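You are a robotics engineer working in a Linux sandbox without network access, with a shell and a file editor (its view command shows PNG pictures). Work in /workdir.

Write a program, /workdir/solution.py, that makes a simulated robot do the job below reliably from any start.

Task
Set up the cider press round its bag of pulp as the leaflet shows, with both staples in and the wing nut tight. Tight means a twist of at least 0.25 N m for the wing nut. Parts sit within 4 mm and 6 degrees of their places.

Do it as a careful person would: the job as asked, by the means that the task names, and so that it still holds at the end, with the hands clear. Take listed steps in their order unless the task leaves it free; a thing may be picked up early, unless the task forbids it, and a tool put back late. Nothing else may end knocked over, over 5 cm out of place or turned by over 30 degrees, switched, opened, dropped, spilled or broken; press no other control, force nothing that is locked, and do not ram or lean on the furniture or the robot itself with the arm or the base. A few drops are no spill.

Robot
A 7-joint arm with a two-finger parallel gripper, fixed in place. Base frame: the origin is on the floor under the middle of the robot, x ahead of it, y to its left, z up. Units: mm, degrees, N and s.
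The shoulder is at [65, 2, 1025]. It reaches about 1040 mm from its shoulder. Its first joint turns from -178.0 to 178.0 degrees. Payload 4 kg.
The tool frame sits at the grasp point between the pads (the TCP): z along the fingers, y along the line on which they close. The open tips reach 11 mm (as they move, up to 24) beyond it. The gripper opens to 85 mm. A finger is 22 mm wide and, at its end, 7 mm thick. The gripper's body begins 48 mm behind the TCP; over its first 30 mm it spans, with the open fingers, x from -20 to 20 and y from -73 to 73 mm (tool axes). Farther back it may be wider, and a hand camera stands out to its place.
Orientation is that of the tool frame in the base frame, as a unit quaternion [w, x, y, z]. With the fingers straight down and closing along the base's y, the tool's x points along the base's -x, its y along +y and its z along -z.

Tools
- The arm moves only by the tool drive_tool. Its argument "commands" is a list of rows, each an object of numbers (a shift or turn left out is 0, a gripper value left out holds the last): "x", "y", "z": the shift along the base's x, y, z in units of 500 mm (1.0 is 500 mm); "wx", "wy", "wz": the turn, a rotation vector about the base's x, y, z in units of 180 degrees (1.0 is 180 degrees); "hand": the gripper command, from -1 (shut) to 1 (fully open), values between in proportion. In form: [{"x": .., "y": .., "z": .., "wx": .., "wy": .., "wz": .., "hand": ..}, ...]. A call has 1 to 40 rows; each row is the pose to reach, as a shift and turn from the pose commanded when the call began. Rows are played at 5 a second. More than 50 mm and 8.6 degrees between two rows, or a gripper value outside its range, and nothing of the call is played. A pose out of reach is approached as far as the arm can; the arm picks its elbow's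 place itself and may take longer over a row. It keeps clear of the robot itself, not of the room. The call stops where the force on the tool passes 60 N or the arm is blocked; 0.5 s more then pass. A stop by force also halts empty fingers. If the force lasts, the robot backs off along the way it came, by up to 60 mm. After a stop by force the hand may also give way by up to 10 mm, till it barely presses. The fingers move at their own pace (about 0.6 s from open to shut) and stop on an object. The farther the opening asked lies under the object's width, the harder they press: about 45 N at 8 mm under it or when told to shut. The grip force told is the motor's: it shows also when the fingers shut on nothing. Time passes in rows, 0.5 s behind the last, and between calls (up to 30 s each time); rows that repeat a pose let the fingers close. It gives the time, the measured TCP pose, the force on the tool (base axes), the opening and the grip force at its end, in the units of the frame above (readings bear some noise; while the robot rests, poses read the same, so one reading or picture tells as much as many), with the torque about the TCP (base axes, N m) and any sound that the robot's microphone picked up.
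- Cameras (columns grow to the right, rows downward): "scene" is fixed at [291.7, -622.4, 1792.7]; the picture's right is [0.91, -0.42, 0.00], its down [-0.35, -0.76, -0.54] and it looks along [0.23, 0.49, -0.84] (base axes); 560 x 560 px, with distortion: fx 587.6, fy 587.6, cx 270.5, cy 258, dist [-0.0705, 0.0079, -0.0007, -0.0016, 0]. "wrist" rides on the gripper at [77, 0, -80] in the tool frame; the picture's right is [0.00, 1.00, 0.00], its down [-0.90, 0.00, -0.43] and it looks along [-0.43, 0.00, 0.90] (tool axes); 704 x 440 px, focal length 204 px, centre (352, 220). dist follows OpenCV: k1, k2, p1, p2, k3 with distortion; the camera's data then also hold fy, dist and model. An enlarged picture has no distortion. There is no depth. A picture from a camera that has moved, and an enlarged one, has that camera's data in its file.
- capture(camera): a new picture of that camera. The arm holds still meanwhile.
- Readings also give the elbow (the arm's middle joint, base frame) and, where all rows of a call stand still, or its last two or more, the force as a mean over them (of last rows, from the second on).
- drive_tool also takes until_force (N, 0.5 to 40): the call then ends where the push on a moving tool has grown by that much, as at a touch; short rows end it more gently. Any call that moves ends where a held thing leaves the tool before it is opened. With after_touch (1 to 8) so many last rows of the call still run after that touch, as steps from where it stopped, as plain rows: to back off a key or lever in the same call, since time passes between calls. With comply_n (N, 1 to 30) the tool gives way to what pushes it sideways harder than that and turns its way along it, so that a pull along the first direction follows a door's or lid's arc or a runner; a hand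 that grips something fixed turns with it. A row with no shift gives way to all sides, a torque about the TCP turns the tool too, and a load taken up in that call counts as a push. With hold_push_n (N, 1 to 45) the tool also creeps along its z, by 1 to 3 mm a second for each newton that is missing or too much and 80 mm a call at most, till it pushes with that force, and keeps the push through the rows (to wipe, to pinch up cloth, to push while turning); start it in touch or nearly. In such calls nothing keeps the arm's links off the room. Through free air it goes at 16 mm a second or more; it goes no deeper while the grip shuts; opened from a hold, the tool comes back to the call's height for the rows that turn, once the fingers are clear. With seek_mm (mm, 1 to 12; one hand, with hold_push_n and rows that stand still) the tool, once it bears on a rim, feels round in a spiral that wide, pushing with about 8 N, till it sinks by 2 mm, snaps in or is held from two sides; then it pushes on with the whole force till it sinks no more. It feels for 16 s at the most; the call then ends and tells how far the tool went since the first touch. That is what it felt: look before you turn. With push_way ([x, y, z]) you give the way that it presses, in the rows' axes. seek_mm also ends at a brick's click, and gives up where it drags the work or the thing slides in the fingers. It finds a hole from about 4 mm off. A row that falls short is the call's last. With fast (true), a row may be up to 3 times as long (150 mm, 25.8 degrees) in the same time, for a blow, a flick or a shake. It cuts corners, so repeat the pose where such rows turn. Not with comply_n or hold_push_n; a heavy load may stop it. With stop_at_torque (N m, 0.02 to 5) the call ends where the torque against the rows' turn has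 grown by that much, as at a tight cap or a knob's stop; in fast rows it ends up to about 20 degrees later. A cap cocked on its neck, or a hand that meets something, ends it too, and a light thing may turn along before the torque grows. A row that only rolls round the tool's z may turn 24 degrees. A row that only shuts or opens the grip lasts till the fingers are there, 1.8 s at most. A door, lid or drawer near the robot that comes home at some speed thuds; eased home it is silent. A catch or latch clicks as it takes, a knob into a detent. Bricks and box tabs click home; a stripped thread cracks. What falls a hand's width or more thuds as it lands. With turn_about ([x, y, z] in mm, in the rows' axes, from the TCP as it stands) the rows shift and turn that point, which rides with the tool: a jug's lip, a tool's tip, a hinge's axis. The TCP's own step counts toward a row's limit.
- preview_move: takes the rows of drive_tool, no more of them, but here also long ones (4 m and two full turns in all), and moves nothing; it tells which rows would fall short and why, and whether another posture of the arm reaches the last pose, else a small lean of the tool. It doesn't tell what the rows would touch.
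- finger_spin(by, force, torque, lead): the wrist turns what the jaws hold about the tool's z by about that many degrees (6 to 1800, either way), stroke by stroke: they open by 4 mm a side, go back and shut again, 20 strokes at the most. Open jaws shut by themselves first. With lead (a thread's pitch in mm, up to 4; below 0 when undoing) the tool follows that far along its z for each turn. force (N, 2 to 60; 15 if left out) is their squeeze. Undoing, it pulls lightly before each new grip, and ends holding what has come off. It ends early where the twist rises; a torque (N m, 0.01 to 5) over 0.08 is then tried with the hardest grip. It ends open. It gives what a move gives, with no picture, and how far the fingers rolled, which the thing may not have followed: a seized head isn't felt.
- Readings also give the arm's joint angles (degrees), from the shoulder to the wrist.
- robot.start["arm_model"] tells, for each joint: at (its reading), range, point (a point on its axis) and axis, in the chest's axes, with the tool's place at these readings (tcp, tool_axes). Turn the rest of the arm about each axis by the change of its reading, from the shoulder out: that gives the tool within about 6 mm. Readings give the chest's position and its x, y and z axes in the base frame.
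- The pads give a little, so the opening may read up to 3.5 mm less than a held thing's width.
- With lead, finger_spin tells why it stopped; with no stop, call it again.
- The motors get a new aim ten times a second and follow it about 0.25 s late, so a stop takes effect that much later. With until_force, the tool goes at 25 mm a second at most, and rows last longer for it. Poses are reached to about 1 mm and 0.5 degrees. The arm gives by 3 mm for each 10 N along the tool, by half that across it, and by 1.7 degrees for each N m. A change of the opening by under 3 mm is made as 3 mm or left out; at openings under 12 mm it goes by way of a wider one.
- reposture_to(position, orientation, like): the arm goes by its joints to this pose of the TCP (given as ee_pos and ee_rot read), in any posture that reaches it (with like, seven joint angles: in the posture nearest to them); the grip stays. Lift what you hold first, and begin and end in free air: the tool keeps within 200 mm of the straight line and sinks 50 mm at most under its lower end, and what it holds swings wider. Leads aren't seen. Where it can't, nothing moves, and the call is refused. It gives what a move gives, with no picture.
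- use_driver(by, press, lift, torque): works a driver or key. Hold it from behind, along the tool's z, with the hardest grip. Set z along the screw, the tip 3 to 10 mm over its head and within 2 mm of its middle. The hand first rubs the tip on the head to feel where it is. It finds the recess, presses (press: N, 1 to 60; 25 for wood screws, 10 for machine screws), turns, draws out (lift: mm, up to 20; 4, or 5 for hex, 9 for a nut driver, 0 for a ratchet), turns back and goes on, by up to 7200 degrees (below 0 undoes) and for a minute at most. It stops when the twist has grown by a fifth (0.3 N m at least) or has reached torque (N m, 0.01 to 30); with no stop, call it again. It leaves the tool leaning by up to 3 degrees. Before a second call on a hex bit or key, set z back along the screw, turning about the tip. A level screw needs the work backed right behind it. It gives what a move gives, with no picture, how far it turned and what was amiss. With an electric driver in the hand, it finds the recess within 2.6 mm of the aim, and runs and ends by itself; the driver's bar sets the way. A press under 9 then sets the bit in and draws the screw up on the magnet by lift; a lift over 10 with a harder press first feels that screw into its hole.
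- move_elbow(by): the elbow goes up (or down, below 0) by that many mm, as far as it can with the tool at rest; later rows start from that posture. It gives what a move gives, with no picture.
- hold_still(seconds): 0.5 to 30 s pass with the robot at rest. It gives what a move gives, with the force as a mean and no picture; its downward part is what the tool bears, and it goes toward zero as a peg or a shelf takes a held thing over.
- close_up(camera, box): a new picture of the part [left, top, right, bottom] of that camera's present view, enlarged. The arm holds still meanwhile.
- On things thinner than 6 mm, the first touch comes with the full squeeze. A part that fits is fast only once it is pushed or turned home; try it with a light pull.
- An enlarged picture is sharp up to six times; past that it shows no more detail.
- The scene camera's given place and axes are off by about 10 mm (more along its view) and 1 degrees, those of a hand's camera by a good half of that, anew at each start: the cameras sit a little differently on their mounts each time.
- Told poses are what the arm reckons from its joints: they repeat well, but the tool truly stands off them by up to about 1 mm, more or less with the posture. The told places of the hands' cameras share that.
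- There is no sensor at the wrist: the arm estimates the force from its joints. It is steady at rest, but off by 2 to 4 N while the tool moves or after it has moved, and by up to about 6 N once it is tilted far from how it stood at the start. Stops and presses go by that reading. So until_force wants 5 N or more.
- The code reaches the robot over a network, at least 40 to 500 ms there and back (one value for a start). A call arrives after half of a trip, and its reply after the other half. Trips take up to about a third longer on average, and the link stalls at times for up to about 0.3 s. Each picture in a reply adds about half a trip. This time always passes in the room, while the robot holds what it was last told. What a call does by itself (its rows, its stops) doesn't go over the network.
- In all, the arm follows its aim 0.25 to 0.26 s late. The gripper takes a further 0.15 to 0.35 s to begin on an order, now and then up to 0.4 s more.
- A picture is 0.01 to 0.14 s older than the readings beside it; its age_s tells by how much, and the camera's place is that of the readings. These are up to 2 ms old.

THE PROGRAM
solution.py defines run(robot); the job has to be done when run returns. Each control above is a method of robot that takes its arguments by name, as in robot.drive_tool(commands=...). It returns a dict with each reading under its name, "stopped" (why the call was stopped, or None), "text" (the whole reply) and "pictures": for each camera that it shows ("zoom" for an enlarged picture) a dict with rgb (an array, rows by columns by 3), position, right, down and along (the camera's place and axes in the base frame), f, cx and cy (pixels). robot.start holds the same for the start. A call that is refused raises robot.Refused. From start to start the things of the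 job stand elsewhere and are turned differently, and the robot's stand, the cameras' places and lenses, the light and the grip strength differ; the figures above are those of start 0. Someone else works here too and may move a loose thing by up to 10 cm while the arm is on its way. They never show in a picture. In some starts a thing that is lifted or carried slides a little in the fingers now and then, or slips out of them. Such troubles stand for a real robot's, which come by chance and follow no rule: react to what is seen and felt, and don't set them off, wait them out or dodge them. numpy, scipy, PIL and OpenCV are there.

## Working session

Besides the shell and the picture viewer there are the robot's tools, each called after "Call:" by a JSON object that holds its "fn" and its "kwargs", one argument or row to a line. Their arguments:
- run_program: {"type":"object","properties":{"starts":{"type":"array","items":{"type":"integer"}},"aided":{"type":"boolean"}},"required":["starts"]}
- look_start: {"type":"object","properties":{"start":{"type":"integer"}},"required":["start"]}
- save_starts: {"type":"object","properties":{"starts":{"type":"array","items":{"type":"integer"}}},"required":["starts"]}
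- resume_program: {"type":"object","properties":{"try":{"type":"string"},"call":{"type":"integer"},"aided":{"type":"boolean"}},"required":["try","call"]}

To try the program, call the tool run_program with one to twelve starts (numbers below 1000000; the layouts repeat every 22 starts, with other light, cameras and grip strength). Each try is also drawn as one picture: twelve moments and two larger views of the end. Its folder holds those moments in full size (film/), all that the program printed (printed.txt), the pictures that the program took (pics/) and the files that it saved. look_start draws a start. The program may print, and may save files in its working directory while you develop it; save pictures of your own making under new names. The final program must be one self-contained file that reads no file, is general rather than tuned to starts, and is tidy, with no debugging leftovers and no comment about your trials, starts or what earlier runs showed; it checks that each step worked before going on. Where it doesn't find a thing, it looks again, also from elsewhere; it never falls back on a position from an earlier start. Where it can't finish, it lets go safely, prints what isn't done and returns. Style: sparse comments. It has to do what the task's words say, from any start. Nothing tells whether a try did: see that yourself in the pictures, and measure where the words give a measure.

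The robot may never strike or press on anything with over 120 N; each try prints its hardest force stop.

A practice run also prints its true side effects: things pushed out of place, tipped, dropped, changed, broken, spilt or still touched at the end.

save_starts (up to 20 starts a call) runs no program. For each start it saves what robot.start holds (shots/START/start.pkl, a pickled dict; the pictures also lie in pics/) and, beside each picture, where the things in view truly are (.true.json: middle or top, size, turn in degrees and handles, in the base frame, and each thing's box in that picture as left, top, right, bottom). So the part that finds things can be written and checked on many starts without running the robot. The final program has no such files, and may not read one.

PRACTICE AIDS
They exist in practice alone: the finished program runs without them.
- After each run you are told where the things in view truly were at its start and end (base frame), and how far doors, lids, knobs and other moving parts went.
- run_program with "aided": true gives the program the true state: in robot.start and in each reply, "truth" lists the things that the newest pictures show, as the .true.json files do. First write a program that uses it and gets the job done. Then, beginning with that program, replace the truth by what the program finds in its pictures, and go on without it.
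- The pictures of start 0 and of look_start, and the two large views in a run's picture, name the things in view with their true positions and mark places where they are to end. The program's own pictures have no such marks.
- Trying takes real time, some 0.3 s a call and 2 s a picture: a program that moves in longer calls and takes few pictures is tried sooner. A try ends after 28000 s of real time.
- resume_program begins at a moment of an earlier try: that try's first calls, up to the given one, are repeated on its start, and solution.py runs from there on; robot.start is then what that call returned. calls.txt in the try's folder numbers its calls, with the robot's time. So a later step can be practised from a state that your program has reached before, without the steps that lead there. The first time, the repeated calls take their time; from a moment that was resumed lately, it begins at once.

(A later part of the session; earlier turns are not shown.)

View /workdir/runs/002_start3/pics/000_scene.png

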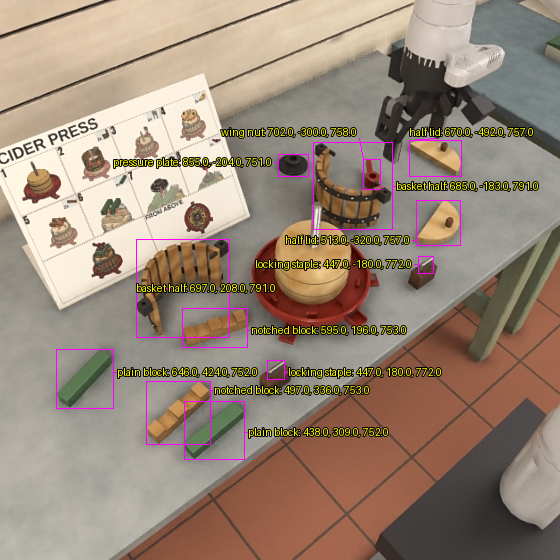

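```bash
mkdir -p /workdir/dev && cd /workdir && python3 -c "
import pickle,json
for s in range(20,40):
    d=pickle.load(open(f'shots/{s}/start.pkl','rb'))
    print(s,d['ee_pos'],d['ee_rot'],d['joint angles'], 'wf',d['pictures']['wrist']['f'], d['pictures']['scene']['position'], d['pictures']['scene']['f'])
    T={}
    for c in ('scene','wrist'):
        for t in json.load(open(f'shots/{s}/pics/000_{c}.true.json'))['things']:
            T[(t['name'],tuple(t['centre']))]=t
    if s in (20,21,22,23,36): print('    ',' | '.join(f\"{k[0].split()[0][:3]}{k[0].split()[1][:3]} {k[1][0]:.0f},{k[1][1]:.0f},{k[1][2]:.0f} {t['yaw']:.0f}\" for k,t in sorted(T.items())))
"
cat > dev/explib.py <<'EOF'
import numpy as np, pickle, cv2
from scipy.spatial.transform import Rotation as Rot

def quat2R(q):
    return Rot.from_quat([q[1], q[2], q[3], q[0]]).as_matrix()

DOWN = np.diag([-1.0, 1.0, -1.0])
def Rz(a): return Rot.from_euler('z', a, degrees=True).as_matrix()
def Ry(a): return Rot.from_euler('y', a, degrees=True).as_matrix()
def ori(yaw=0, pitch=0):
    return Rz(yaw) @ Ry(-pitch) @ DOWN

class Arm:
    def __init__(s, robot):
        s.r = robot; s.last = robot.start
        s.p = np.array(robot.start['ee_pos'], float); s.R = quat2R(robot.start['ee_rot']); s.n = 0
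    def go(s, p, R=None, hand=None, step=45, **kw):
        p = np.array(p, float); R = s.R if R is None else R
        d = p - s.p; rv = Rot.from_matrix(R @ s.R.T).as_rotvec(degrees=True)
        n = int(max(1, np.ceil(np.linalg.norm(d) / step), np.ceil(np.linalg.norm(rv) / 8)))
        rows = []
        for i in list(range(1, n + 1)) + [n]:
            a = d * i / n / 500; b = rv * i / n / 180
            row = dict(x=a[0], y=a[1], z=a[2], wx=b[0], wy=b[1], wz=b[2])
            if hand is not None: row['hand'] = hand
            rows.append(row)
        s.last = s.r.drive_tool(commands=rows, **kw)
        s.p, s.R = p, R
        print('go', p.round(1), s.last['ee_pos'], s.last['stopped'], list(s.last.get('pictures', {})), s.last['time'])
        return s.last
    def save(s, name, rep, key):
        pic = dict(rep['pictures'][key]); pic['ee_pos'] = rep.get('ee_pos'); pic['ee_rot'] = rep.get('ee_rot'); pic['truth'] = rep.get('truth')
        pickle.dump(pic, open(name + '.pkl', 'wb'))
        cv2.imwrite(name + '.png', pic['rgb'][:, :, ::-1])
        return pic
    def cap(s, name, cam='wrist'):
        return s.save(name, s.r.capture(camera=cam), cam)
    def zoom(s, name, box, cam='wrist'):
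        return s.save(name, s.r.close_up(camera=cam, box=[int(b) for b in box]), 'zoom')

def proj(pic, P):
    d = np.array(P, float) - pic['position']
    z = d @ pic['along']
    return np.array([pic['cx'] + pic['f'] * (d @ pic['right']) / z, pic['cy'] + pic['f'] * (d @ pic['down']) / z]).T
EOF
cat dev/explib.py > solution.py
cat >> solution.py <<'EOF'
def run(robot):
    a = Arm(robot)
    r = a.go([660, 120, 1130], ori(0, 35))
    print(r['text'])
    p = a.cap('w1')
    a.zoom('z1', [176, 20, 528, 300])
    r = robot.close_up(camera='scene', box=[280, 0, 500, 220])
    print(r['text'])
    a.save('s1', r, 'zoom')
    print({k: v for k, v in r['pictures']['zoom'].items() if k != 'rgb'}, r['pictures']['zoom']['rgb'].shape)
EOF
```

```text
20 [426.9, 108.5, 1119.7] [0.0, 0.0, 1.0, 0.0] [-29.6, 19.0, -65.1, 81.2, 17.2, 90.5, 145.9] wf 204.3 [-112.  -589.1 1474. ] 598.0
     bashal 633,-164,791 -49 | bashal 657,172,791 90 | hallid 446,-258,757 -94 | hallid 508,-402,757 0 | locsta 447,-180,772 -90 | locsta 447,180,772 -90 | notblo 443,339,753 80 | notblo 525,282,753 -54 | plablo 420,50,752 85 | plablo 634,451,752 -95 | prepla 623,-441,751 -19 | winnut 802,-330,758 -121
21 [395.6, 234.8, 1119.7] [0.0, 0.0, 1.0, 0.0] [25.9, 13.6, -12.0, 77.6, 2.8, 89.0, 142.4] wf 204.3 [ 369.1  952.1 1529.2] 486.3
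     bashal 641,260,791 -100 | bashal 715,-41,791 -118 | hallid 405,114,757 -159 | hallid 491,-281,757 19 | locsta 447,-80,772 -90 | locsta 447,280,772 -90 | notblo 416,500,753 100 | notblo 490,325,753 -85 | plablo 508,451,752 -82 | plablo 580,462,752 82 | prepla 675,-217,751 149 | winnut 665,-338,758 -144
22 [323.8, -191.5, 1189.7] [0.0, 0.0, 1.0, 0.0] [-11.3, 1.7, 26.2, 78.6, -0.8, 99.9, -142.7] wf 204.3 [ 375.5 -734.3 1729.3] 557.5
     bashal 477,-69,791 176 | bashal 650,106,791 -87 | hallid 609,-274,757 -130 | hallid 776,-171,757 -104 | locsta 497,-230,772 -90 | locsta 497,130,772 -90 | notblo 454,106,753 -87 | notblo 507,309,753 -128 | plablo 598,228,752 70 | plablo 684,322,752 -1 | prepla 729,-516,751 108 | winnut 712,-407,758 -22
23 [179.5, 330.8, 1119.6] [0.0, 0.001, 1.0, 0.0] [70.0, 5.1, 0.1, 87.6, 0.0, 87.3, 110.0] wf 204.3 [ 285.2 1095.8 1848.1] 747.5
     bashal 582,192,791 66 | bashal 627,-72,791 83 | hallid 412,-253,757 170 | hallid 671,-411,757 0 | locsta 397,-130,772 -90 | locsta 397,230,772 -90 | notblo 343,170,753 92 | notblo 528,492,753 -14 | plablo 581,410,752 -158 | plablo 628,320,752 155 | prepla 728,-226,751 143 | winnut 465,-429,758 -163
24 [228.5, 298.2, 1119.6] [0.0, 0.001, 1.0, -0.001] [60.5, 4.0, 0.1, 88.9, 0.1, 87.2, 119.5] wf 204.3 [  91.  -798.2 1512.8] 511.8
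25 [343.1, -154.9, 1181.7] [0.003, 0.001, 1.0, 0.0] [-18.3, 1.1, 11.1, 80.6, -0.4, 98.1, -150.7] wf 204.3 [ 220.9  453.6 1827.3] 618.3
26 [463.3, 52.4, 1119.9] [0.0, 0.001, 1.0, 0.0] [-33.1, 22.1, -61.6, 77.1, 19.3, 91.9, 153.9] wf 204.3 [ 366.8  767.7 1587.8] 533.0
27 [284.0, 245.6, 1119.2] [-0.001, 0.0, 1.0, -0.001] [47.2, 2.6, -0.2, 90.4, 0.0, 87.2, 132.6] wf 204.3 [ -34.2 -840.7 2071.9] 733.7
28 [449.5, -106.7, 1119.8] [0.0, 0.0, 1.0, 0.0] [8.8, 12.9, 32.0, 79.8, -6.8, 89.2, -157.3] wf 204.3 [  -5.2 -850.  1498.9] 579.5
29 [459.2, -28.4, 1119.9] [0.001, 0.001, 1.0, 0.0] [123.0, -36.6, 83.5, 81.3, 37.2, 100.8, 147.0] wf 204.3 [  35.2  630.9 1637.8] 555.5
30 [459.5, -13.2, 1119.5] [0.0, 0.0, 1.0, 0.0] [125.0, -35.7, 84.8, 81.3, 36.1, 100.1, 145.9] wf 204.3 [ 331.6  585.4 1755.7] 598.9
31 [376.3, -13.2, 1209.1] [0.001, 0.001, 1.0, 0.0] [105.8, -23.0, 73.0, 76.6, 23.3, 108.8, 153.7] wf 204.3 [ 249.2  829.9 2029.6] 747.5
32 [353.5, -128.6, 1199.0] [0.0, 0.0, 1.0, 0.0] [-1.7, 1.1, 23.1, 77.4, -0.4, 101.5, -155.3] wf 204.3 [ 311.7  810.9 1479.3] 510.5
33 [418.5, -148.8, 1119.2] [-0.002, 0.0, 1.0, 0.0] [4.2, 10.7, 33.8, 82.6, -5.9, 88.6, -150.7] wf 204.3 [ 408.9  694.1 1753.4] 551.3
34 [428.3, -69.5, 1169.4] [0.001, -0.001, 1.0, 0.0] [22.2, 9.2, 41.4, 75.7, -6.2, 97.2, -161.9] wf 204.3 [  52.3  782.6 1881.1] 747.5
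35 [458.2, 41.2, 1120.1] [0.001, 0.001, 1.0, 0.001] [132.1, -30.9, 91.3, 81.2, 31.2, 96.7, 143.6] wf 204.3 [ 191.7  910.1 1833.1] 747.5
36 [41.8, 374.0, 1143.2] [0.0, 0.0, 1.0, 0.001] [92.5, 8.2, 0.0, 79.8, 0.0, 92.0, 87.5] wf 204.3 [ 391.5 -459.3 1506.8] 537.6
     bashal 59,698,791 -152 | bashal 632,485,791 26 | hallid 542,224,757 -75 | hallid 590,50,757 -86 | locsta 153,479,772 -45 | locsta 408,224,772 -45 | notblo 202,808,753 156 | notblo 373,597,753 -115 | plablo 90,479,752 134 | plablo 214,554,752 -64 | prepla 653,290,751 136 | winnut 694,148,758 -15
37 [405.4, 236.6, 1119.5] [0.0, 0.001, 1.0, 0.0] [24.5, 15.0, -13.5, 75.9, 3.5, 89.5, 142.3] wf 204.3 [ -313.3 -1012.6  2200.9] 747.5
38 [366.9, -83.1, 1199.3] [0.0, 0.0, 1.0, 0.0] [1.5, 0.9, 17.4, 77.5, -0.3, 101.6, -164.2] wf 204.3 [ 246.8  583.9 1781.6] 564.7
39 [351.8, 296.1, 1167.0] [-0.001, 0.0, 1.0, 0.0] [46.7, 14.4, 2.1, 67.6, -0.6, 98.1, 135.3] wf 204.3 [  97.6 -577.2 1777.3] 590.3
```

Call:
{"fn": "run_program", "kwargs": {
  "starts": [0],
  "aided": true
}}

```text
start 0: the program ran to its end; ended at 3 s after 4 calls; force stops 0; side effects: none; picture: runs/004_start0/film.png
truly, at the start (base frame, mm): basket half middle [476.0, -69.0, 791.0], turned 176.0 degrees; locking staple middle [497.0, -230.0, 772.0], turned -90.0 degrees; half lid middle [776.0, -171.0, 757.0], turned -104.0 degrees; notched block middle [454.0, 106.0, 753.0], turned -87.0 degrees; plain block middle [599.0, 228.0, 752.0], turned 70.0 degrees; basket half middle [650.0, 106.0, 791.0], turned -87.0 degrees; locking staple middle [497.0, 130.0, 772.0], turned -90.0 degrees; half lid middle [608.0, -275.0, 757.0], turned -130.0 degrees; notched block middle [507.0, 309.0, 753.0], turned -128.0 degrees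; plain block middle [684.0, 322.0, 752.0], turned -1.0 degrees; pressure plate middle [728.0, -516.0, 751.0], turned 108.0 degrees; wing nut middle [712.0, -407.0, 758.0], turned -22.0 degrees
truly, at the end (base frame, mm): basket half middle [476.0, -69.0, 791.0], turned 176.0 degrees; locking staple middle [497.0, -230.0, 772.0], turned -90.0 degrees; half lid middle [776.0, -171.0, 757.0], turned -104.0 degrees; notched block middle [454.0, 106.0, 753.0], turned -87.0 degrees; plain block middle [599.0, 228.0, 752.0], turned 70.0 degrees; basket half middle [650.0, 106.0, 791.0], turned -87.0 degrees; locking staple middle [497.0, 130.0, 772.0], turned -90.0 degrees; half lid middle [608.0, -275.0, 757.0], turned -130.0 degrees; notched block middle [507.0, 309.0, 753.0], turned -128.0 degrees; plain block middle [684.0, 322.0, 752.0], turned -1.0 degrees; pressure plate middle [728.0, -516.0, 751.0], turned 108.0 degrees; wing nut middle [712.0, -407.0, 758.0], turned -22.0 degrees; leaflet middle [926.0, 156.0, 873.0], turned -77.0 degrees
go [ 660.  120. 1130.] [659.4, 120.7, 1129.7] None [] 2.2
time: 2.2
ee_pos: [659.4, 120.7, 1129.7]
ee_rot: [0.298, -0.001, 0.954, 0.001]
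contact_force: [-0.1, -0.2, 0.9]
torque: [-0.04, 0.05, -0.16]
finger_gap: 85.2
gripper_force: 0.0
joint angles: [149.0, -35.3, 99.4, 81.4, 61.0, 68.3, 128.9]
elbow: [270.9, -112.0, 1372.1]
joints allow a turn about the tool's z of: [330.0, -50.0]
chest position: [-0.2, -0.1, 1024.8]
chest axes: [[1.0, 0.0, 0.0], [0.0, 1.0, 0.0], [0.0, 0.0, 1.0]]
2.47 times; it has an f, cx and cy of its own
{'position': array([ 291.7, -622.4, 1792.7]), 'right': array([ 0.9095, -0.4158,  0.    ]), 'down': array([-0.3492, -0.7638, -0.5428]), 'along': array([ 0.2257,  0.4937, -0.8398]), 'f': 1452.3, 'cx': -23.2, 'cy': 653.8, 'age_s': 0.064} (560, 560, 3)
```

```bash
cd /workdir && ls -R runs/004_start0; cat runs/004_start0/calls.txt
```

```text
runs/004_start0:
calls.txt
film
film.png
pics
printed.txt
s1.pkl
s1.png
solution.py
w1.pkl
w1.png
z1.pkl
z1.png

runs/004_start0/film:
00_0s.png
01_0s.png
02_0s.png
03_0s.png
04_0s.png
05_0s.png
06_3s.png
07_3s.png
08_3s.png
09_3s.png
10_3s.png
11_3s.png

runs/004_start0/pics:
000_scene.json
000_scene.png
000_wrist.json
000_wrist.png
002_wrist.json
002_wrist.png
003_zoom.json
003_zoom.png
004_zoom.json
004_zoom.png
1 2.2 s drive_tool
2 2.4 s capture
3 2.7 s close_up
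4 3.0 s close_up
```

View /workdir/runs/004_start0/w1.png

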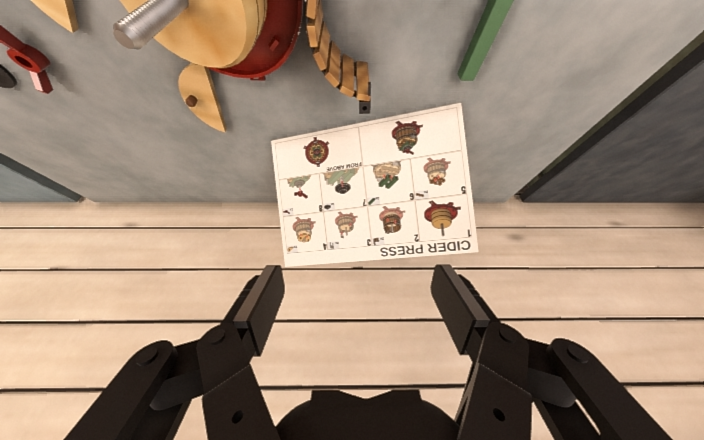

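View /workdir/runs/004_start0/s1.png

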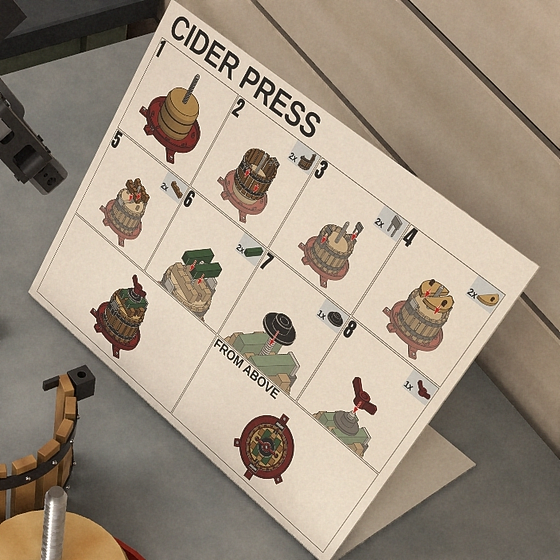

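```bash
cd /workdir && cat dev/explib.py > solution.py
cat >> solution.py <<'EOF'
def run(robot):
    a = Arm(robot)
    r = a.go([660, 120, 1130], ori(0, 35))
    p = a.cap('w1')
    quad = np.float32([[478, 252], [285, 266], [271, 141], [461, 103]])
    H = cv2.getPerspectiveTransform(np.float32([[0, 0], [1, 0], [1, 1], [0, 1]]), quad)
    cells = [(i / 4 + 0.125, 0.28) for i in range(4)] + [(i / 4 + 0.125, 0.54) for i in range(4)] + [(0.27, 0.82), (0.73, 0.82)]
    r = a.go([740, 130, 1050], ori(10, 35))
    p2 = a.cap('w2')
    n = np.array([-0.8, -0.18, 0.55])
    for k, c in enumerate(cells):
        u = cv2.perspectiveTransform(np.float32([[c]]), H)[0, 0]
        d = p['along'] + p['right'] * (u[0] - p['cx']) / p['f'] + p['down'] * (u[1] - p['cy']) / p['f']
        t = (np.array([926, 156, 873]) - p['position']) @ n / (d @ n)
        v = proj(p2, p['position'] + t * d)
        a.zoom(f'cell{k}', [v[0] - 58, v[1] - 37, v[0] + 58, v[1] + 37])
    a.go([660, 120, 1130], ori(0, 0))
    a.go([600, -50, 1130], ori(0, 0))
    a.cap('w3')
    a.go([680, -50, 1080], ori(0, -25))
    p = a.cap('w4')
    v = proj(p, [597, -50, 780])
    a.zoom('z4', [v[0] - 150, v[1] - 94, v[0] + 150, v[1] + 94])
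EOF
```

```text
(no output)
```

Call:
{"fn": "run_program", "kwargs": {
  "starts": [0],
  "aided": true
}}

```text
start 0: the program ran to its end; ended at 14 s after 20 calls; force stops 0; side effects: none; picture: runs/005_start0/film.png
truly, at the start (base frame, mm): basket half middle [476.0, -69.0, 791.0], turned 176.0 degrees; locking staple middle [497.0, -230.0, 772.0], turned -90.0 degrees; half lid middle [776.0, -171.0, 757.0], turned -104.0 degrees; notched block middle [454.0, 106.0, 753.0], turned -87.0 degrees; plain block middle [599.0, 228.0, 752.0], turned 70.0 degrees; basket half middle [650.0, 106.0, 791.0], turned -87.0 degrees; locking staple middle [497.0, 130.0, 772.0], turned -90.0 degrees; half lid middle [608.0, -275.0, 757.0], turned -130.0 degrees; notched block middle [507.0, 309.0, 753.0], turned -128.0 degrees; plain block middle [684.0, 322.0, 752.0], turned -1.0 degrees; pressure plate middle [728.0, -516.0, 751.0], turned 108.0 degrees; wing nut middle [712.0, -407.0, 758.0], turned -22.0 degrees
truly, at the end (base frame, mm): basket half middle [476.0, -69.0, 791.0], turned 176.0 degrees; locking staple middle [497.0, -230.0, 772.0], turned -90.0 degrees; half lid middle [776.0, -171.0, 757.0], turned -104.0 degrees; notched block middle [454.0, 106.0, 753.0], turned -87.0 degrees; plain block middle [599.0, 228.0, 752.0], turned 70.0 degrees; basket half middle [650.0, 106.0, 791.0], turned -87.0 degrees; locking staple middle [497.0, 130.0, 772.0], turned -90.0 degrees; half lid middle [608.0, -275.0, 757.0], turned -130.0 degrees; notched block middle [507.0, 309.0, 753.0], turned -128.0 degrees; plain block middle [684.0, 322.0, 752.0], turned -1.0 degrees; pressure plate middle [728.0, -516.0, 751.0], turned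 108.0 degrees; wing nut middle [712.0, -407.0, 758.0], turned -22.0 degrees; leaflet middle [926.0, 156.0, 873.0], turned -77.0 degrees
go [ 660.  120. 1130.] [659.9, 120.4, 1129.5] None [] 2.2
go [ 740.  130. 1050.] [740.0, 130.5, 1049.9] None [] 4.0
go [ 660.  120. 1130.] [673.3, 121.5, 1116.4] None [] 9.3
go [ 600.  -50. 1130.] [613.8, -48.5, 1116.6] None [] 11.4
go [ 680.  -50. 1080.] [648.1, -47.9, 1094.0] None [] 13.1
```

```bash
cd /workdir && cat runs/005_start0/calls.txt; python3 -c "
from PIL import Image
ims=[Image.open(f'runs/005_start0/cell{k}.png').rotate(180) for k in range(10)]
print(ims[0].size)
w,h=ims[0].size
for part,ks in enumerate([range(0,4),range(4,8),range(8,10)]):
    W=Image.new('RGB',(w*2,h*(2 if part<2 else 1)))
    for i,k in enumerate(ks): W.paste(ims[k],((i%2)*w,(i//2)*h))
    W.save(f'/tmp/c{part}.png')
"
```

```text
1 2.2 s drive_tool
2 2.4 s capture
3 4.0 s drive_tool
4 4.2 s capture
5 4.5 s close_up
6 4.9 s close_up
7 5.2 s close_up
8 5.5 s close_up
9 5.8 s close_up
10 6.1 s close_up
11 6.4 s close_up
12 6.7 s close_up
13 7.0 s close_up
14 7.3 s close_up
15 9.3 s drive_tool
16 11.4 s drive_tool
17 11.6 s capture
18 13.1 s drive_tool
19 13.3 s capture
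20 13.6 s close_up
(704, 440)
```

View /tmp/c0.png

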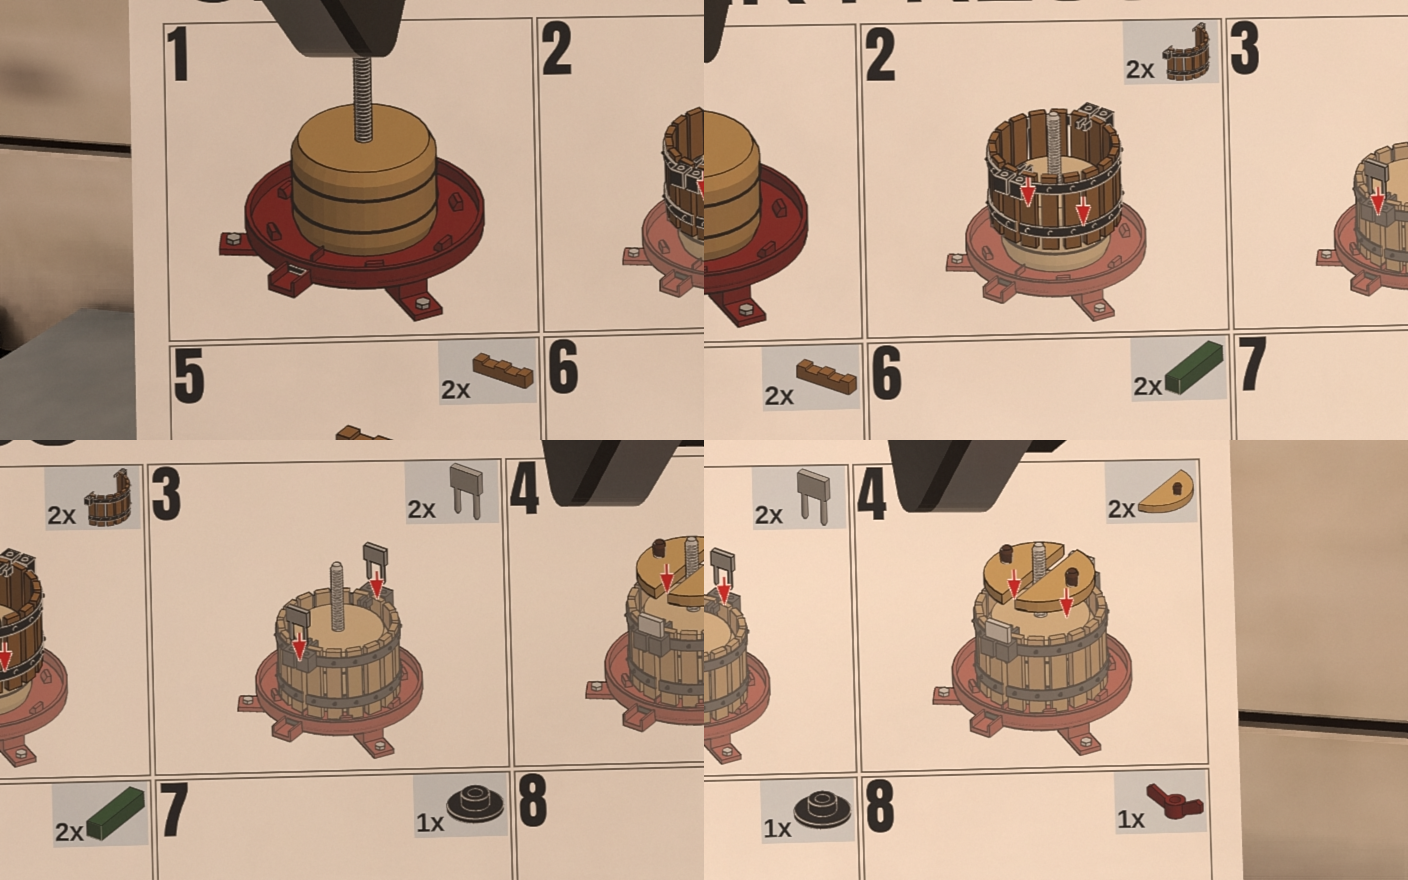

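View /tmp/c1.png

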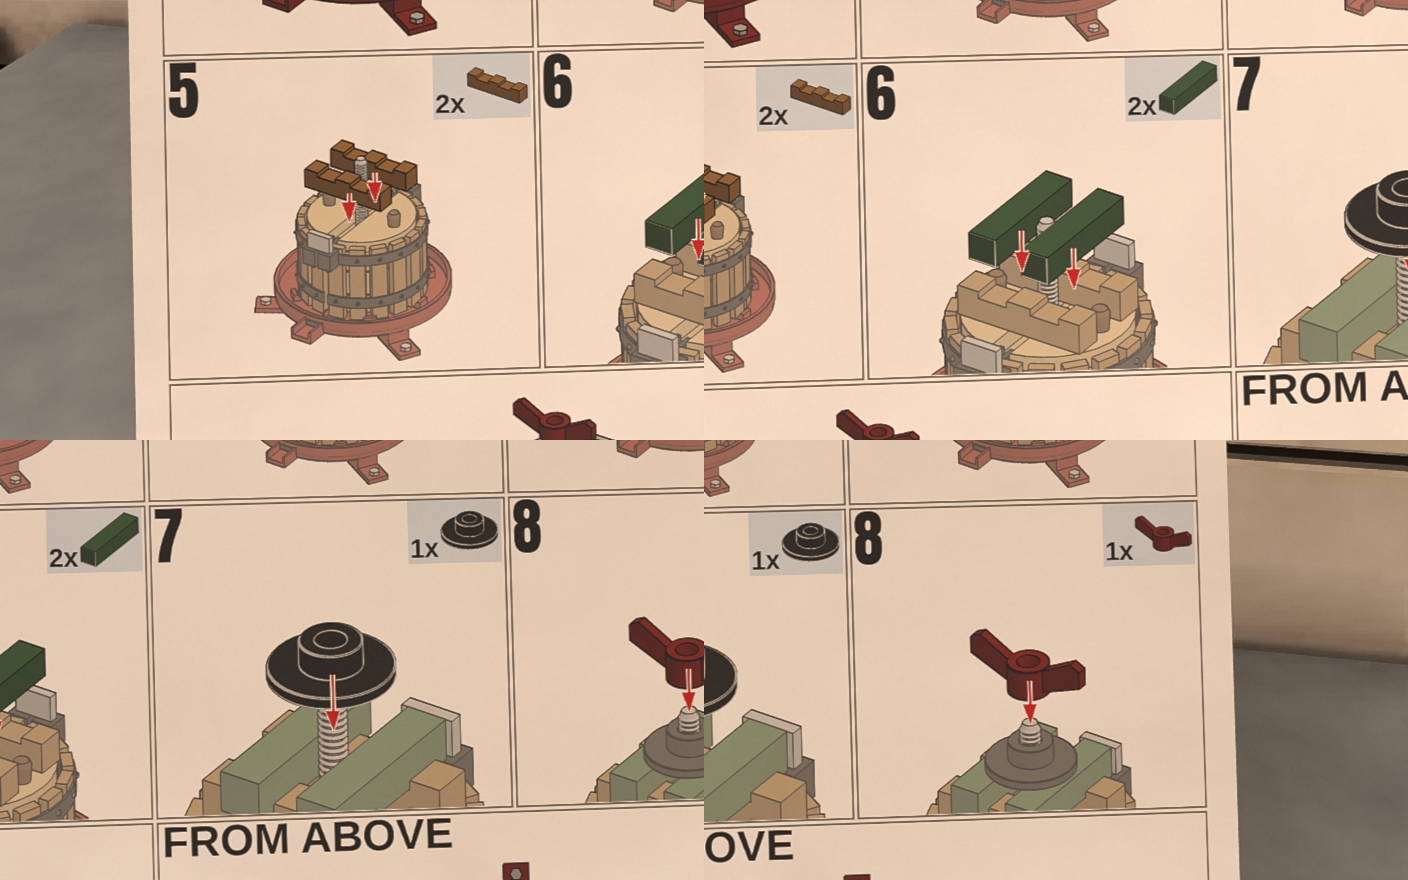

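View /tmp/c2.png

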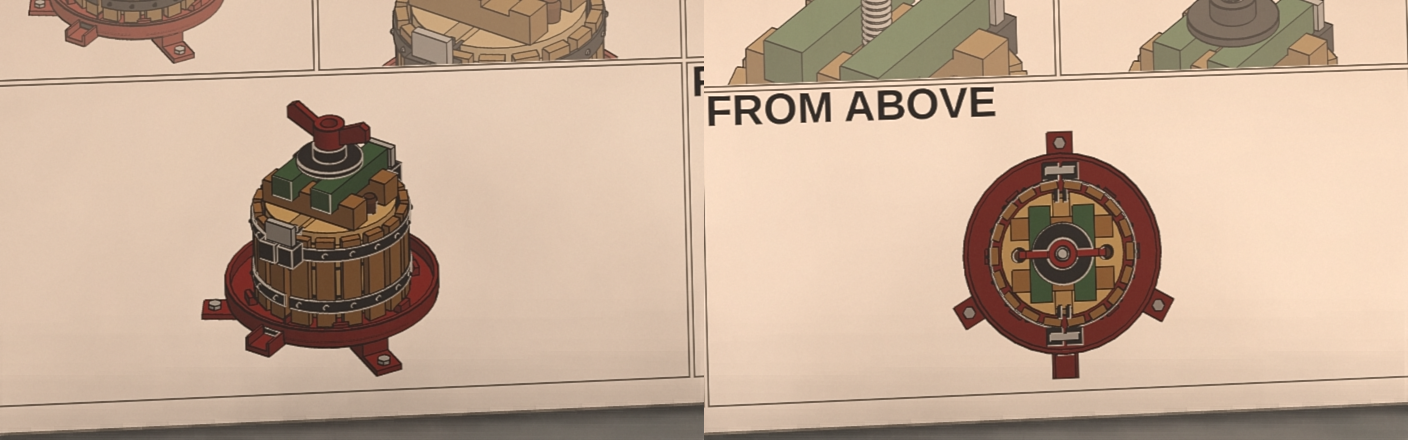

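View /workdir/runs/005_start0/z4.png

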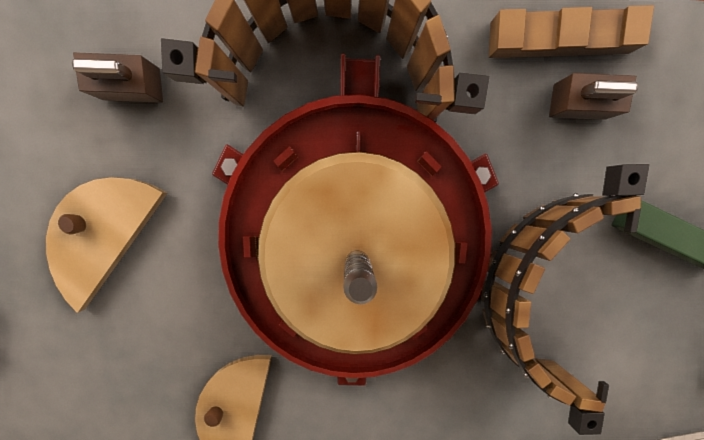

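```bash
cd /workdir && cat dev/explib.py > solution.py
cat >> solution.py <<'EOF'
def run(robot):
    a = Arm(robot)
    r = a.go([660, 120, 1130], ori(0, 35))
    r = a.go([740, 130, 1050], ori(10, 35))
    print(r['text'])
    r = a.go([660, 120, 1130], ori(0, 0))
    print(r['text'])
    r = robot.hold_still(seconds=1)
    print(r['text'])
    r = a.go([600, -50, 1130], ori(0, 0))
    print(r['text'])
    r = a.go([680, -50, 1080], ori(0, -25))
    print(r['text'])
    print(robot.preview_move(commands=[dict(x=0.1, wz=0.5), dict(x=1.1, wz=0.9)]))
EOF
```

```text
(no output)
```

Call:
{"fn": "run_program", "kwargs": {
  "starts": [0]
}}

```text
start 0: the program ran to its end; ended at 11 s after 7 calls; force stops 0; side effects: none; picture: runs/006_start0/film.png
truly, at the start (base frame, mm): basket half middle [476.0, -69.0, 791.0], turned 176.0 degrees; locking staple middle [497.0, -230.0, 772.0], turned -90.0 degrees; half lid middle [776.0, -171.0, 757.0], turned -104.0 degrees; notched block middle [454.0, 106.0, 753.0], turned -87.0 degrees; plain block middle [599.0, 228.0, 752.0], turned 70.0 degrees; basket half middle [650.0, 106.0, 791.0], turned -87.0 degrees; locking staple middle [497.0, 130.0, 772.0], turned -90.0 degrees; half lid middle [608.0, -275.0, 757.0], turned -130.0 degrees; notched block middle [507.0, 309.0, 753.0], turned -128.0 degrees; plain block middle [684.0, 322.0, 752.0], turned -1.0 degrees; pressure plate middle [728.0, -516.0, 751.0], turned 108.0 degrees; wing nut middle [712.0, -407.0, 758.0], turned -22.0 degrees
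truly, at the end (base frame, mm): basket half middle [476.0, -69.0, 791.0], turned 176.0 degrees; locking staple middle [497.0, -230.0, 772.0], turned -90.0 degrees; half lid middle [776.0, -171.0, 757.0], turned -104.0 degrees; notched block middle [454.0, 106.0, 753.0], turned -87.0 degrees; plain block middle [599.0, 228.0, 752.0], turned 70.0 degrees; basket half middle [650.0, 106.0, 791.0], turned -87.0 degrees; locking staple middle [497.0, 130.0, 772.0], turned -90.0 degrees; half lid middle [608.0, -275.0, 757.0], turned -130.0 degrees; notched block middle [507.0, 309.0, 753.0], turned -128.0 degrees; plain block middle [684.0, 322.0, 752.0], turned -1.0 degrees; pressure plate middle [728.0, -516.0, 751.0], turned 108.0 degrees; wing nut middle [712.0, -407.0, 758.0], turned -22.0 degrees; leaflet middle [926.0, 156.0, 873.0], turned -77.0 degrees
0.] [674.0, 121.9, 1116.5] None [] 5.7
time: 5.7
ee_pos: [674.0, 121.9, 1116.5]
ee_rot: [0.054, -0.015, 0.998, 0.005]
contact_force: [-0.2, -0.4, 1.4]
torque: [0.07, 0.05, -0.1]
finger_gap: 85.2
gripper_force: 0.1
joint angles: [175.3, -53.6, 100.9, 29.2, 64.3, 110.5, 155.1]
elbow: [394.7, -14.0, 1280.0]
out of reach, approached as far as the arm can: row 5 (row 5: joint 1 at its end (1 is at the shoulder); short by 20.0 mm and 6.0 degrees)
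joints allow a turn about the tool's z of: [330.0, -20.0]
chest position: [-0.2, -0.1, 1024.8]
chest axes: [[1.0, 0.0, 0.0], [0.0, 1.0, 0.0], [0.0, 0.0, 1.0]]
time: 7.4
ee_pos: [674.1, 121.8, 1116.3]
ee_rot: [0.054, -0.015, 0.998, 0.004]
contact_force: [-0.2, -0.4, 1.4]
mean force: [-0.24, -0.33, 1.42]
torque: [0.06, 0.06, -0.09]
finger_gap: 85.2
gripper_force: 0.0
joint angles: [175.3, -53.6, 100.9, 29.2, 64.3, 110.5, 155.1]
elbow: [394.9, -13.9, 1279.2]
chest position: [-0.2, -0.1, 1024.8]
chest axes: [[1.0, 0.0, 0.0], [0.0, 1.0, 0.0], [0.0, 0.0, 1.0]]
go [ 600.  -50. 1130.] [613.6, -48.4, 1116.2] None [] 9.4
time: 9.4
ee_pos: [613.6, -48.4, 1116.2]
ee_rot: [0.053, -0.015, 0.998, 0.005]
contact_force: [-0.2, 0.3, 0.5]
torque: [-0.1, 0.02, -0.12]
finger_gap: 85.2
gripper_force: 0.0
joint angles: [143.2, -49.7, 89.7, 55.2, 57.4, 106.1, 156.9]
elbow: [320.9, -179.9, 1302.0]
joints allow a turn about the tool's z of: [360.0, -20.0]
chest position: [-0.2, -0.1, 1024.8]
chest axes: [[1.0, 0.0, 0.0], [0.0, 1.0, 0.0], [0.0, 0.0, 1.0]]
go [ 680.  -50. 1080.] [648.5, -47.9, 1093.8] None [] 10.8
time: 10.8
ee_pos: [648.5, -47.9, 1093.8]
ee_rot: [-0.041, -0.014, 0.999, 0.008]
contact_force: [-1.5, 0.6, 1.3]
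torque: [-0.08, -0.19, -0.03]
finger_gap: 85.2
gripper_force: 0.0
joint angles: [163.1, -54.3, 117.4, 23.2, 50.0, 117.5, 175.5]
elbow: [388.0, -83.8, 1275.0]
out of reach, approached as far as the arm can: row 2 (row 2: joint 6, 7 at its end (1 is at the shoulder); short by 6.0 mm and 2.0 degrees)
joints allow a turn about the tool's z of: [360.0, 0.0]
chest position: [-0.2, -0.1, 1024.8]
chest axes: [[1.0, 0.0, 0.0], [0.0, 1.0, 0.0], [0.0, 0.0, 1.0]]
{'stopped': None, 'text': 'would fall short: row 1, 2 (row 1: joint 6, 7 at its end (1 is at the shoulder); short by 50.0 mm and 88.0 degrees; no clear posture reaches the last pose from here)', 'would fall short': 'row 1, 2 (row 1: joint 6, 7 at its end (1 is at the shoulder); short by 50.0 mm and 88.0 degrees; no clear posture reaches the last pose from here)', 'pictures': {}}
```

```bash
cd /workdir && cat > dev/kin.py <<'EOF'
import numpy as np
from scipy.spatial.transform import Rotation as Rot
class Kin:
    def __init__(s, start):
        m = start['arm_model']
        C = np.array(start['chest axes'], float).T; c = np.array(start['chest position'], float)
        s.q0 = np.array(m['at'], float); s.lim = np.array(m['range'], float)
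        s.pt = np.array(m['point'], float) @ C.T + c
        s.ax = np.array(m['axis'], float) @ C.T; s.ax /= np.linalg.norm(s.ax, axis=1)[:, None]
        s.p0 = C @ np.array(m['tcp'], float) + c
        s.R0 = Rot.from_matrix(C @ np.array(m['tool_axes'], float).T).as_matrix()
    def fk(s, q):
        R = np.eye(3); t = np.zeros(3); P = []; A = []
        rs = Rot.from_rotvec(s.ax * np.radians(q - s.q0)[:, None]).as_matrix()
        for i in range(7):
            P.append(R @ s.pt[i] + t); A.append(R @ s.ax[i])
            t = t + R @ (s.pt[i] - rs[i] @ s.pt[i]); R = R @ rs[i]
        return R @ s.p0 + t, R @ s.R0, np.array(P), np.array(A)
    def ik(s, p, R, seed, margin=3, it=80):
        q = np.array(seed, float); lo, hi = s.lim[:, 0] + margin, s.lim[:, 1] - margin
        for _ in range(it):
            pp, RR, P, A = s.fk(q)
            e = np.r_[p - pp, 300 * Rot.from_matrix(R @ RR.T).as_rotvec()]
            if np.linalg.norm(e) < 0.3: break
            J = np.vstack([np.cross(A, pp - P).T, 300 * A.T])
            dq = np.degrees(J.T @ np.linalg.solve(J @ J.T + 200 * np.eye(6), e))
            q = np.clip(q + dq * min(1, 20 / np.abs(dq).max()), lo, hi)
        return q, np.linalg.norm(e)
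EOF
python3 -c "
import sys,pickle; sys.path.insert(0,'dev')
from kin import *; from explib import *
np.set_printoptions(suppress=True,precision=1)
for st in (0,1,14):
    d=pickle.load(open(f'shots/{st}/start.pkl','rb')); k=Kin(d)
    p,R,P,A=k.fk(np.zeros(7)); print(p,R,P,A,sep='\n')
for r in (350,450,600,700,750,780,800,850,900,950):
  for z in (755,850,1000,1100):
    for tilt in range(0,60,2):
        q,e=k.ik(np.array([r,0,z]),ori(0,tilt)@Rz(180),[0,40,0,60,0,80,0])
        if e<1 and q[3]>15: print(r,z,tilt,q);break
"
```

```text
[  59.8    1.2 2069.4]
[[-1. -0.  0.]
 [ 0. -1. -0.]
 [ 0. -0.  1.]]
[[  59.8   -0.1  896.4]
 [  59.8   -5.5 1024.8]
 [  59.7  -11.9 1235.2]
 [  59.8   -5.4 1445.5]
 [  59.7    1.  1653.9]
 [  59.7    1.1 1759.9]
 [  59.7    1.3 1927.4]]
[[ 0.  0.  1.]
 [ 0.  1.  0.]
 [ 0.  0. -1.]
 [ 0.  1. -0.]
 [-0.  0. -1.]
 [ 0.  1.  0.]
 [-0.  0. -1.]]
[  59.9    1.3 2069.4]
[[-1.  0. -0.]
 [-0. -1. -0.]
 [-0. -0.  1.]]
[[  59.9    0.   896.4]
 [  59.8   -5.4 1024.8]
 [  59.9  -11.7 1235.1]
 [  59.9   -5.4 1445.6]
 [  59.9    1.  1654. ]
 [  59.8    1.1 1759.9]
 [  59.8    1.4 1927.4]]
[[ 0.  0.  1.]
 [-0.  1.  0.]
 [-0.  0. -1.]
 [-0.  1.  0.]
 [ 0.  0. -1.]
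 [-0.  1.  0.]
 [ 0.  0. -1.]]
[  59.9    1.5 2069.3]
[[-1.  0. -0.]
 [-0. -1. -0.]
 [-0. -0.  1.]]
[[  59.9    0.1  896.4]
 [  59.9   -5.2 1024.8]
 [  59.9  -11.6 1235.2]
 [  60.    -5.2 1445.6]
 [  60.     1.2 1654. ]
 [  59.9    1.2 1759.8]
 [  59.9    1.5 1927.2]]
[[ 0.  0.  1.]
 [-0.  1.  0.]
 [-0.  0. -1.]
 [-0.  1.  0.]
 [ 0.  0. -1.]
 [-0.  1.  0.]
 [ 0.  0. -1.]]
350 755 0 [ -0.6  33.9  -0.4 135.9   1.3  10.1  -1. ]
350 850 0 [ -1.3  17.3  -1.3 131.    0.7  31.8  -0.5]
350 1000 0 [ -1.7   1.   -1.4 114.7   0.   64.4   0.3]
350 1100 0 [-1.5 -3.  -1.1 99.5 -0.1 83.5  0.4]
450 755 0 [ -0.6  38.9  -0.5 117.5   0.8  23.7  -0.5]
450 850 0 [ -0.9  26.7  -0.9 113.5   0.6  39.8  -0.4]
450 1000 0 [-1.  13.9 -1.  99.3  0.3 66.8 -0.1]
450 1100 0 [-0.9 10.5 -0.9 84.8  0.2 84.7  0. ]
600 755 0 [-0.3 50.4 -0.2 86.2  0.2 43.4 -0. ]
600 850 0 [-0.3 41.9 -0.3 82.6  0.2 55.4 -0. ]
600 1000 0 [-0.3 33.6 -0.2 68.5  0.1 77.9  0.1]
600 1100 0 [-0.2 32.7  0.  51.7 -0.  95.6  0.2]
700 755 0 [-0.  61.5  0.3 59.3 -0.3 59.2  0.3]
700 850 0 [-0.  55.   0.3 54.9 -0.3 70.1  0.3]
700 1000 0 [ 0.  50.8  0.6 35.7 -0.4 93.5  0.3]
700 1100 4 [ -0.   51.1   0.9  16.4  -0.7 108.4   0.3]
750 755 0 [ 0.1 69.6  0.6 40.2 -0.6 70.2  0.4]
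750 850 0 [ 0.1 64.3  0.7 34.4 -0.7 81.3  0.4]
750 1000 4 [-0.  59.2  0.9 18.1 -0.8 98.6  0.3]
750 1100 14 [-0.  48.8  0.7 23.  -0.6 94.3  0.3]
780 755 0 [ 0.  77.1  1.  22.8 -1.  80.1  0.3]
780 850 2 [ 0.  69.8  1.  22.1 -0.9 86.1  0.3]
780 1000 10 [ 0.  58.1  0.9 21.3 -0.8 90.6  0.3]
780 1100 18 [-0.  51.3  0.8 18.8 -0.8 91.9  0.3]
800 755 4 [ 0.  76.6  1.  24.1 -1.  75.3  0.4]
800 850 6 [ 0.  69.3  0.9 23.5 -0.9 81.2  0.3]
800 1000 14 [ 0.  57.4  0.8 23.5 -0.8 85.   0.3]
800 1100 22 [-0.  50.4  0.7 22.3 -0.7 85.4  0.3]
850 755 12 [ 0.  79.8  1.1 17.8 -1.1 70.4  0.3]
850 850 14 [ 0.  72.2  1.  18.4 -1.  75.4  0.3]
850 1000 22 [ 0.  59.8  0.8 20.9 -0.9 77.3  0.3]
850 1100 30 [-0.  52.3  0.7 21.9 -0.8 75.9  0.3]
900 755 22 [ 0.  80.1  1.  19.9 -1.1 58.   0.4]
900 850 24 [ 0.  72.1  0.9 21.8 -1.  62.1  0.3]
900 1000 30 [-0.  63.1  0.9 17.3 -1.  69.6  0.3]
900 1100 38 [-0.  55.1  0.8 20.5 -0.8 66.4  0.3]
950 755 32 [ 0.  82.7  0.9 18.4 -1.2 46.9  0.4]
950 850 34 [ 0.  74.   0.9 22.2 -1.1 49.8  0.4]
950 1000 40 [ 0.  63.9  0.8 21.2 -1.  54.9  0.3]
950 1100 46 [-0.  59.5  0.9 16.4 -1.  58.1  0.3]
```

```bash
cd /workdir && cat > dev/exp2.py <<'EOF'
def R2quat(R):
    x, y, z, w = Rot.from_matrix(R).as_quat(); return [float(w), float(x), float(y), float(z)]
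CAM = np.array([77., 0, -80])
class Arm2(Arm):
    def __init__(s, robot):
        super().__init__(robot); s.k = Kin(robot.start)
    def solve(s, p, R):
        az = np.degrees(np.arctan2(p[1], p[0] - 60))
        yaw = np.degrees(np.arctan2(R[1, 0], R[0, 0]))
        best = None
        for sg in (1, -1):
            q, e = s.k.ik(p, R, [az, 40, 0, 70, 0, 70, np.clip(sg * ((yaw - az + 180) % 360 - 180), -170, 170)], margin=6)
            if e < 1 and (best is None or abs(q[2]) + abs(q[4]) < abs(best[2]) + abs(best[4])): best = q
        return best
    def jump(s, p, R):
        p = np.array(p, float); q = s.solve(p, R)
        if q is None: print('no ik', p); return None
        try:
            s.last = s.r.reposture_to(position=[float(v) for v in p], orientation=R2quat(R), like=[float(v) for v in q])
        except s.r.Refused as e:
            print('refused', p, e); return None
        s.p, s.R = p, R
        print('jump', p.round(1), s.last['ee_pos'], s.last['stopped'], q.round(0), s.last['joint angles'], s.last['time'])
        return s.last
    def campose(s):
        R = quat2R(s.last['ee_rot']); p = np.array(s.last['ee_pos'])
        return dict(position=p + R @ CAM, right=R[:, 1], down=R @ np.array([-.903, 0, -.43]), along=R @ np.array([-.43, 0, .903]), f=204.3, cx=352, cy=220)
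    def shot(s, name, c, half):
        pic = s.campose()
        pts = np.array(c) + np.array([[i, j, k] for i in (-1, 1) for j in (-1, 1) for k in (-1, 1)]) * half
        uv = proj(pic, pts); lo, hi = uv.min(0), uv.max(0); m = (lo + hi) / 2
        w = min(700, max(hi[0] - lo[0], (hi[1] - lo[1]) * 1.6, 118)); h = w / 1.6
        m = np.clip(m, [w / 2, h / 2], [704 - w / 2, 440 - h / 2])
        return s.zoom(name, [m[0] - w / 2, m[1] - h / 2, m[0] + w / 2, m[1] + h / 2])
    def orbit(s, name, c, half, z, rad, azs):
        for az in azs:
            R = ori(az + 180)
            p = np.array([c[0], c[1], z]) + Rz(az) @ [rad - 77, 0, 0]
            if s.jump(p, R): s.shot(f'{name}_{rad}_{az}', c, np.array(half))
EOF
cat dev/explib.py dev/kin.py dev/exp2.py > solution.py
cat >> solution.py <<'EOF'
def run(robot):
    a = Arm2(robot)
    a.jump([500, 0, 1100], ori(180))
    print(a.last['text'])
    a.cap('w0')
    c = [520, 0, 790]
    a.orbit('press', c, [110, 110, 20], 1020, 0, [0, 90, -90])
    a.orbit('press', [520, 0, 830], [90, 90, 100], 1000, 250, [0, 60, 120, -120, -60])
    c = [585, 214, 791]
    a.orbit('half', c, [90, 45, 50], 960, 0, [0, 90, -90])
    a.orbit('half', c, [90, 45, 50], 940, 190, [60, 120, 210, -90])
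    c = [397, -180, 772]
    a.orbit('staple', c, [25, 25, 30], 900, 0, [0, 90])
    a.orbit('staple', c, [25, 25, 30], 880, 170, [-135, -90, -30])
    c = [408, -385, 757]
    a.orbit('lid', c, [70, 40, 17], 860, 0, [0, -90])
    a.orbit('lid', c, [70, 40, 17], 840, 150, [-150, -90, 10])
    c = [550, -466, 751]
    a.orbit('plate', c, [34, 34, 11], 840, 0, [0, -90])
    a.orbit('plate', c, [34, 34, 11], 830, 150, [-150, -90])
    c = [630, -347, 758]
    a.orbit('nut', c, [40, 40, 18], 850, 0, [0, -90])
    a.orbit('nut', c, [40, 40, 18], 840, 150, [-120, -32])
    c = [425, 325, 753]
    a.jump([500, -300, 1050], ori(150))
    a.jump([450, 300, 1050], ori(180))
    a.orbit('notched', c, [45, 60, 13], 850, 0, [0, 90])
    a.orbit('notched', c, [45, 60, 13], 840, 150, [90, 170])
    c = [649, 414, 752]
    a.orbit('plain', c, [45, 50, 13], 850, 0, [0, 90])
    a.jump([450, 300, 1050], ori(180))
EOF
```

```text
(no output)
```

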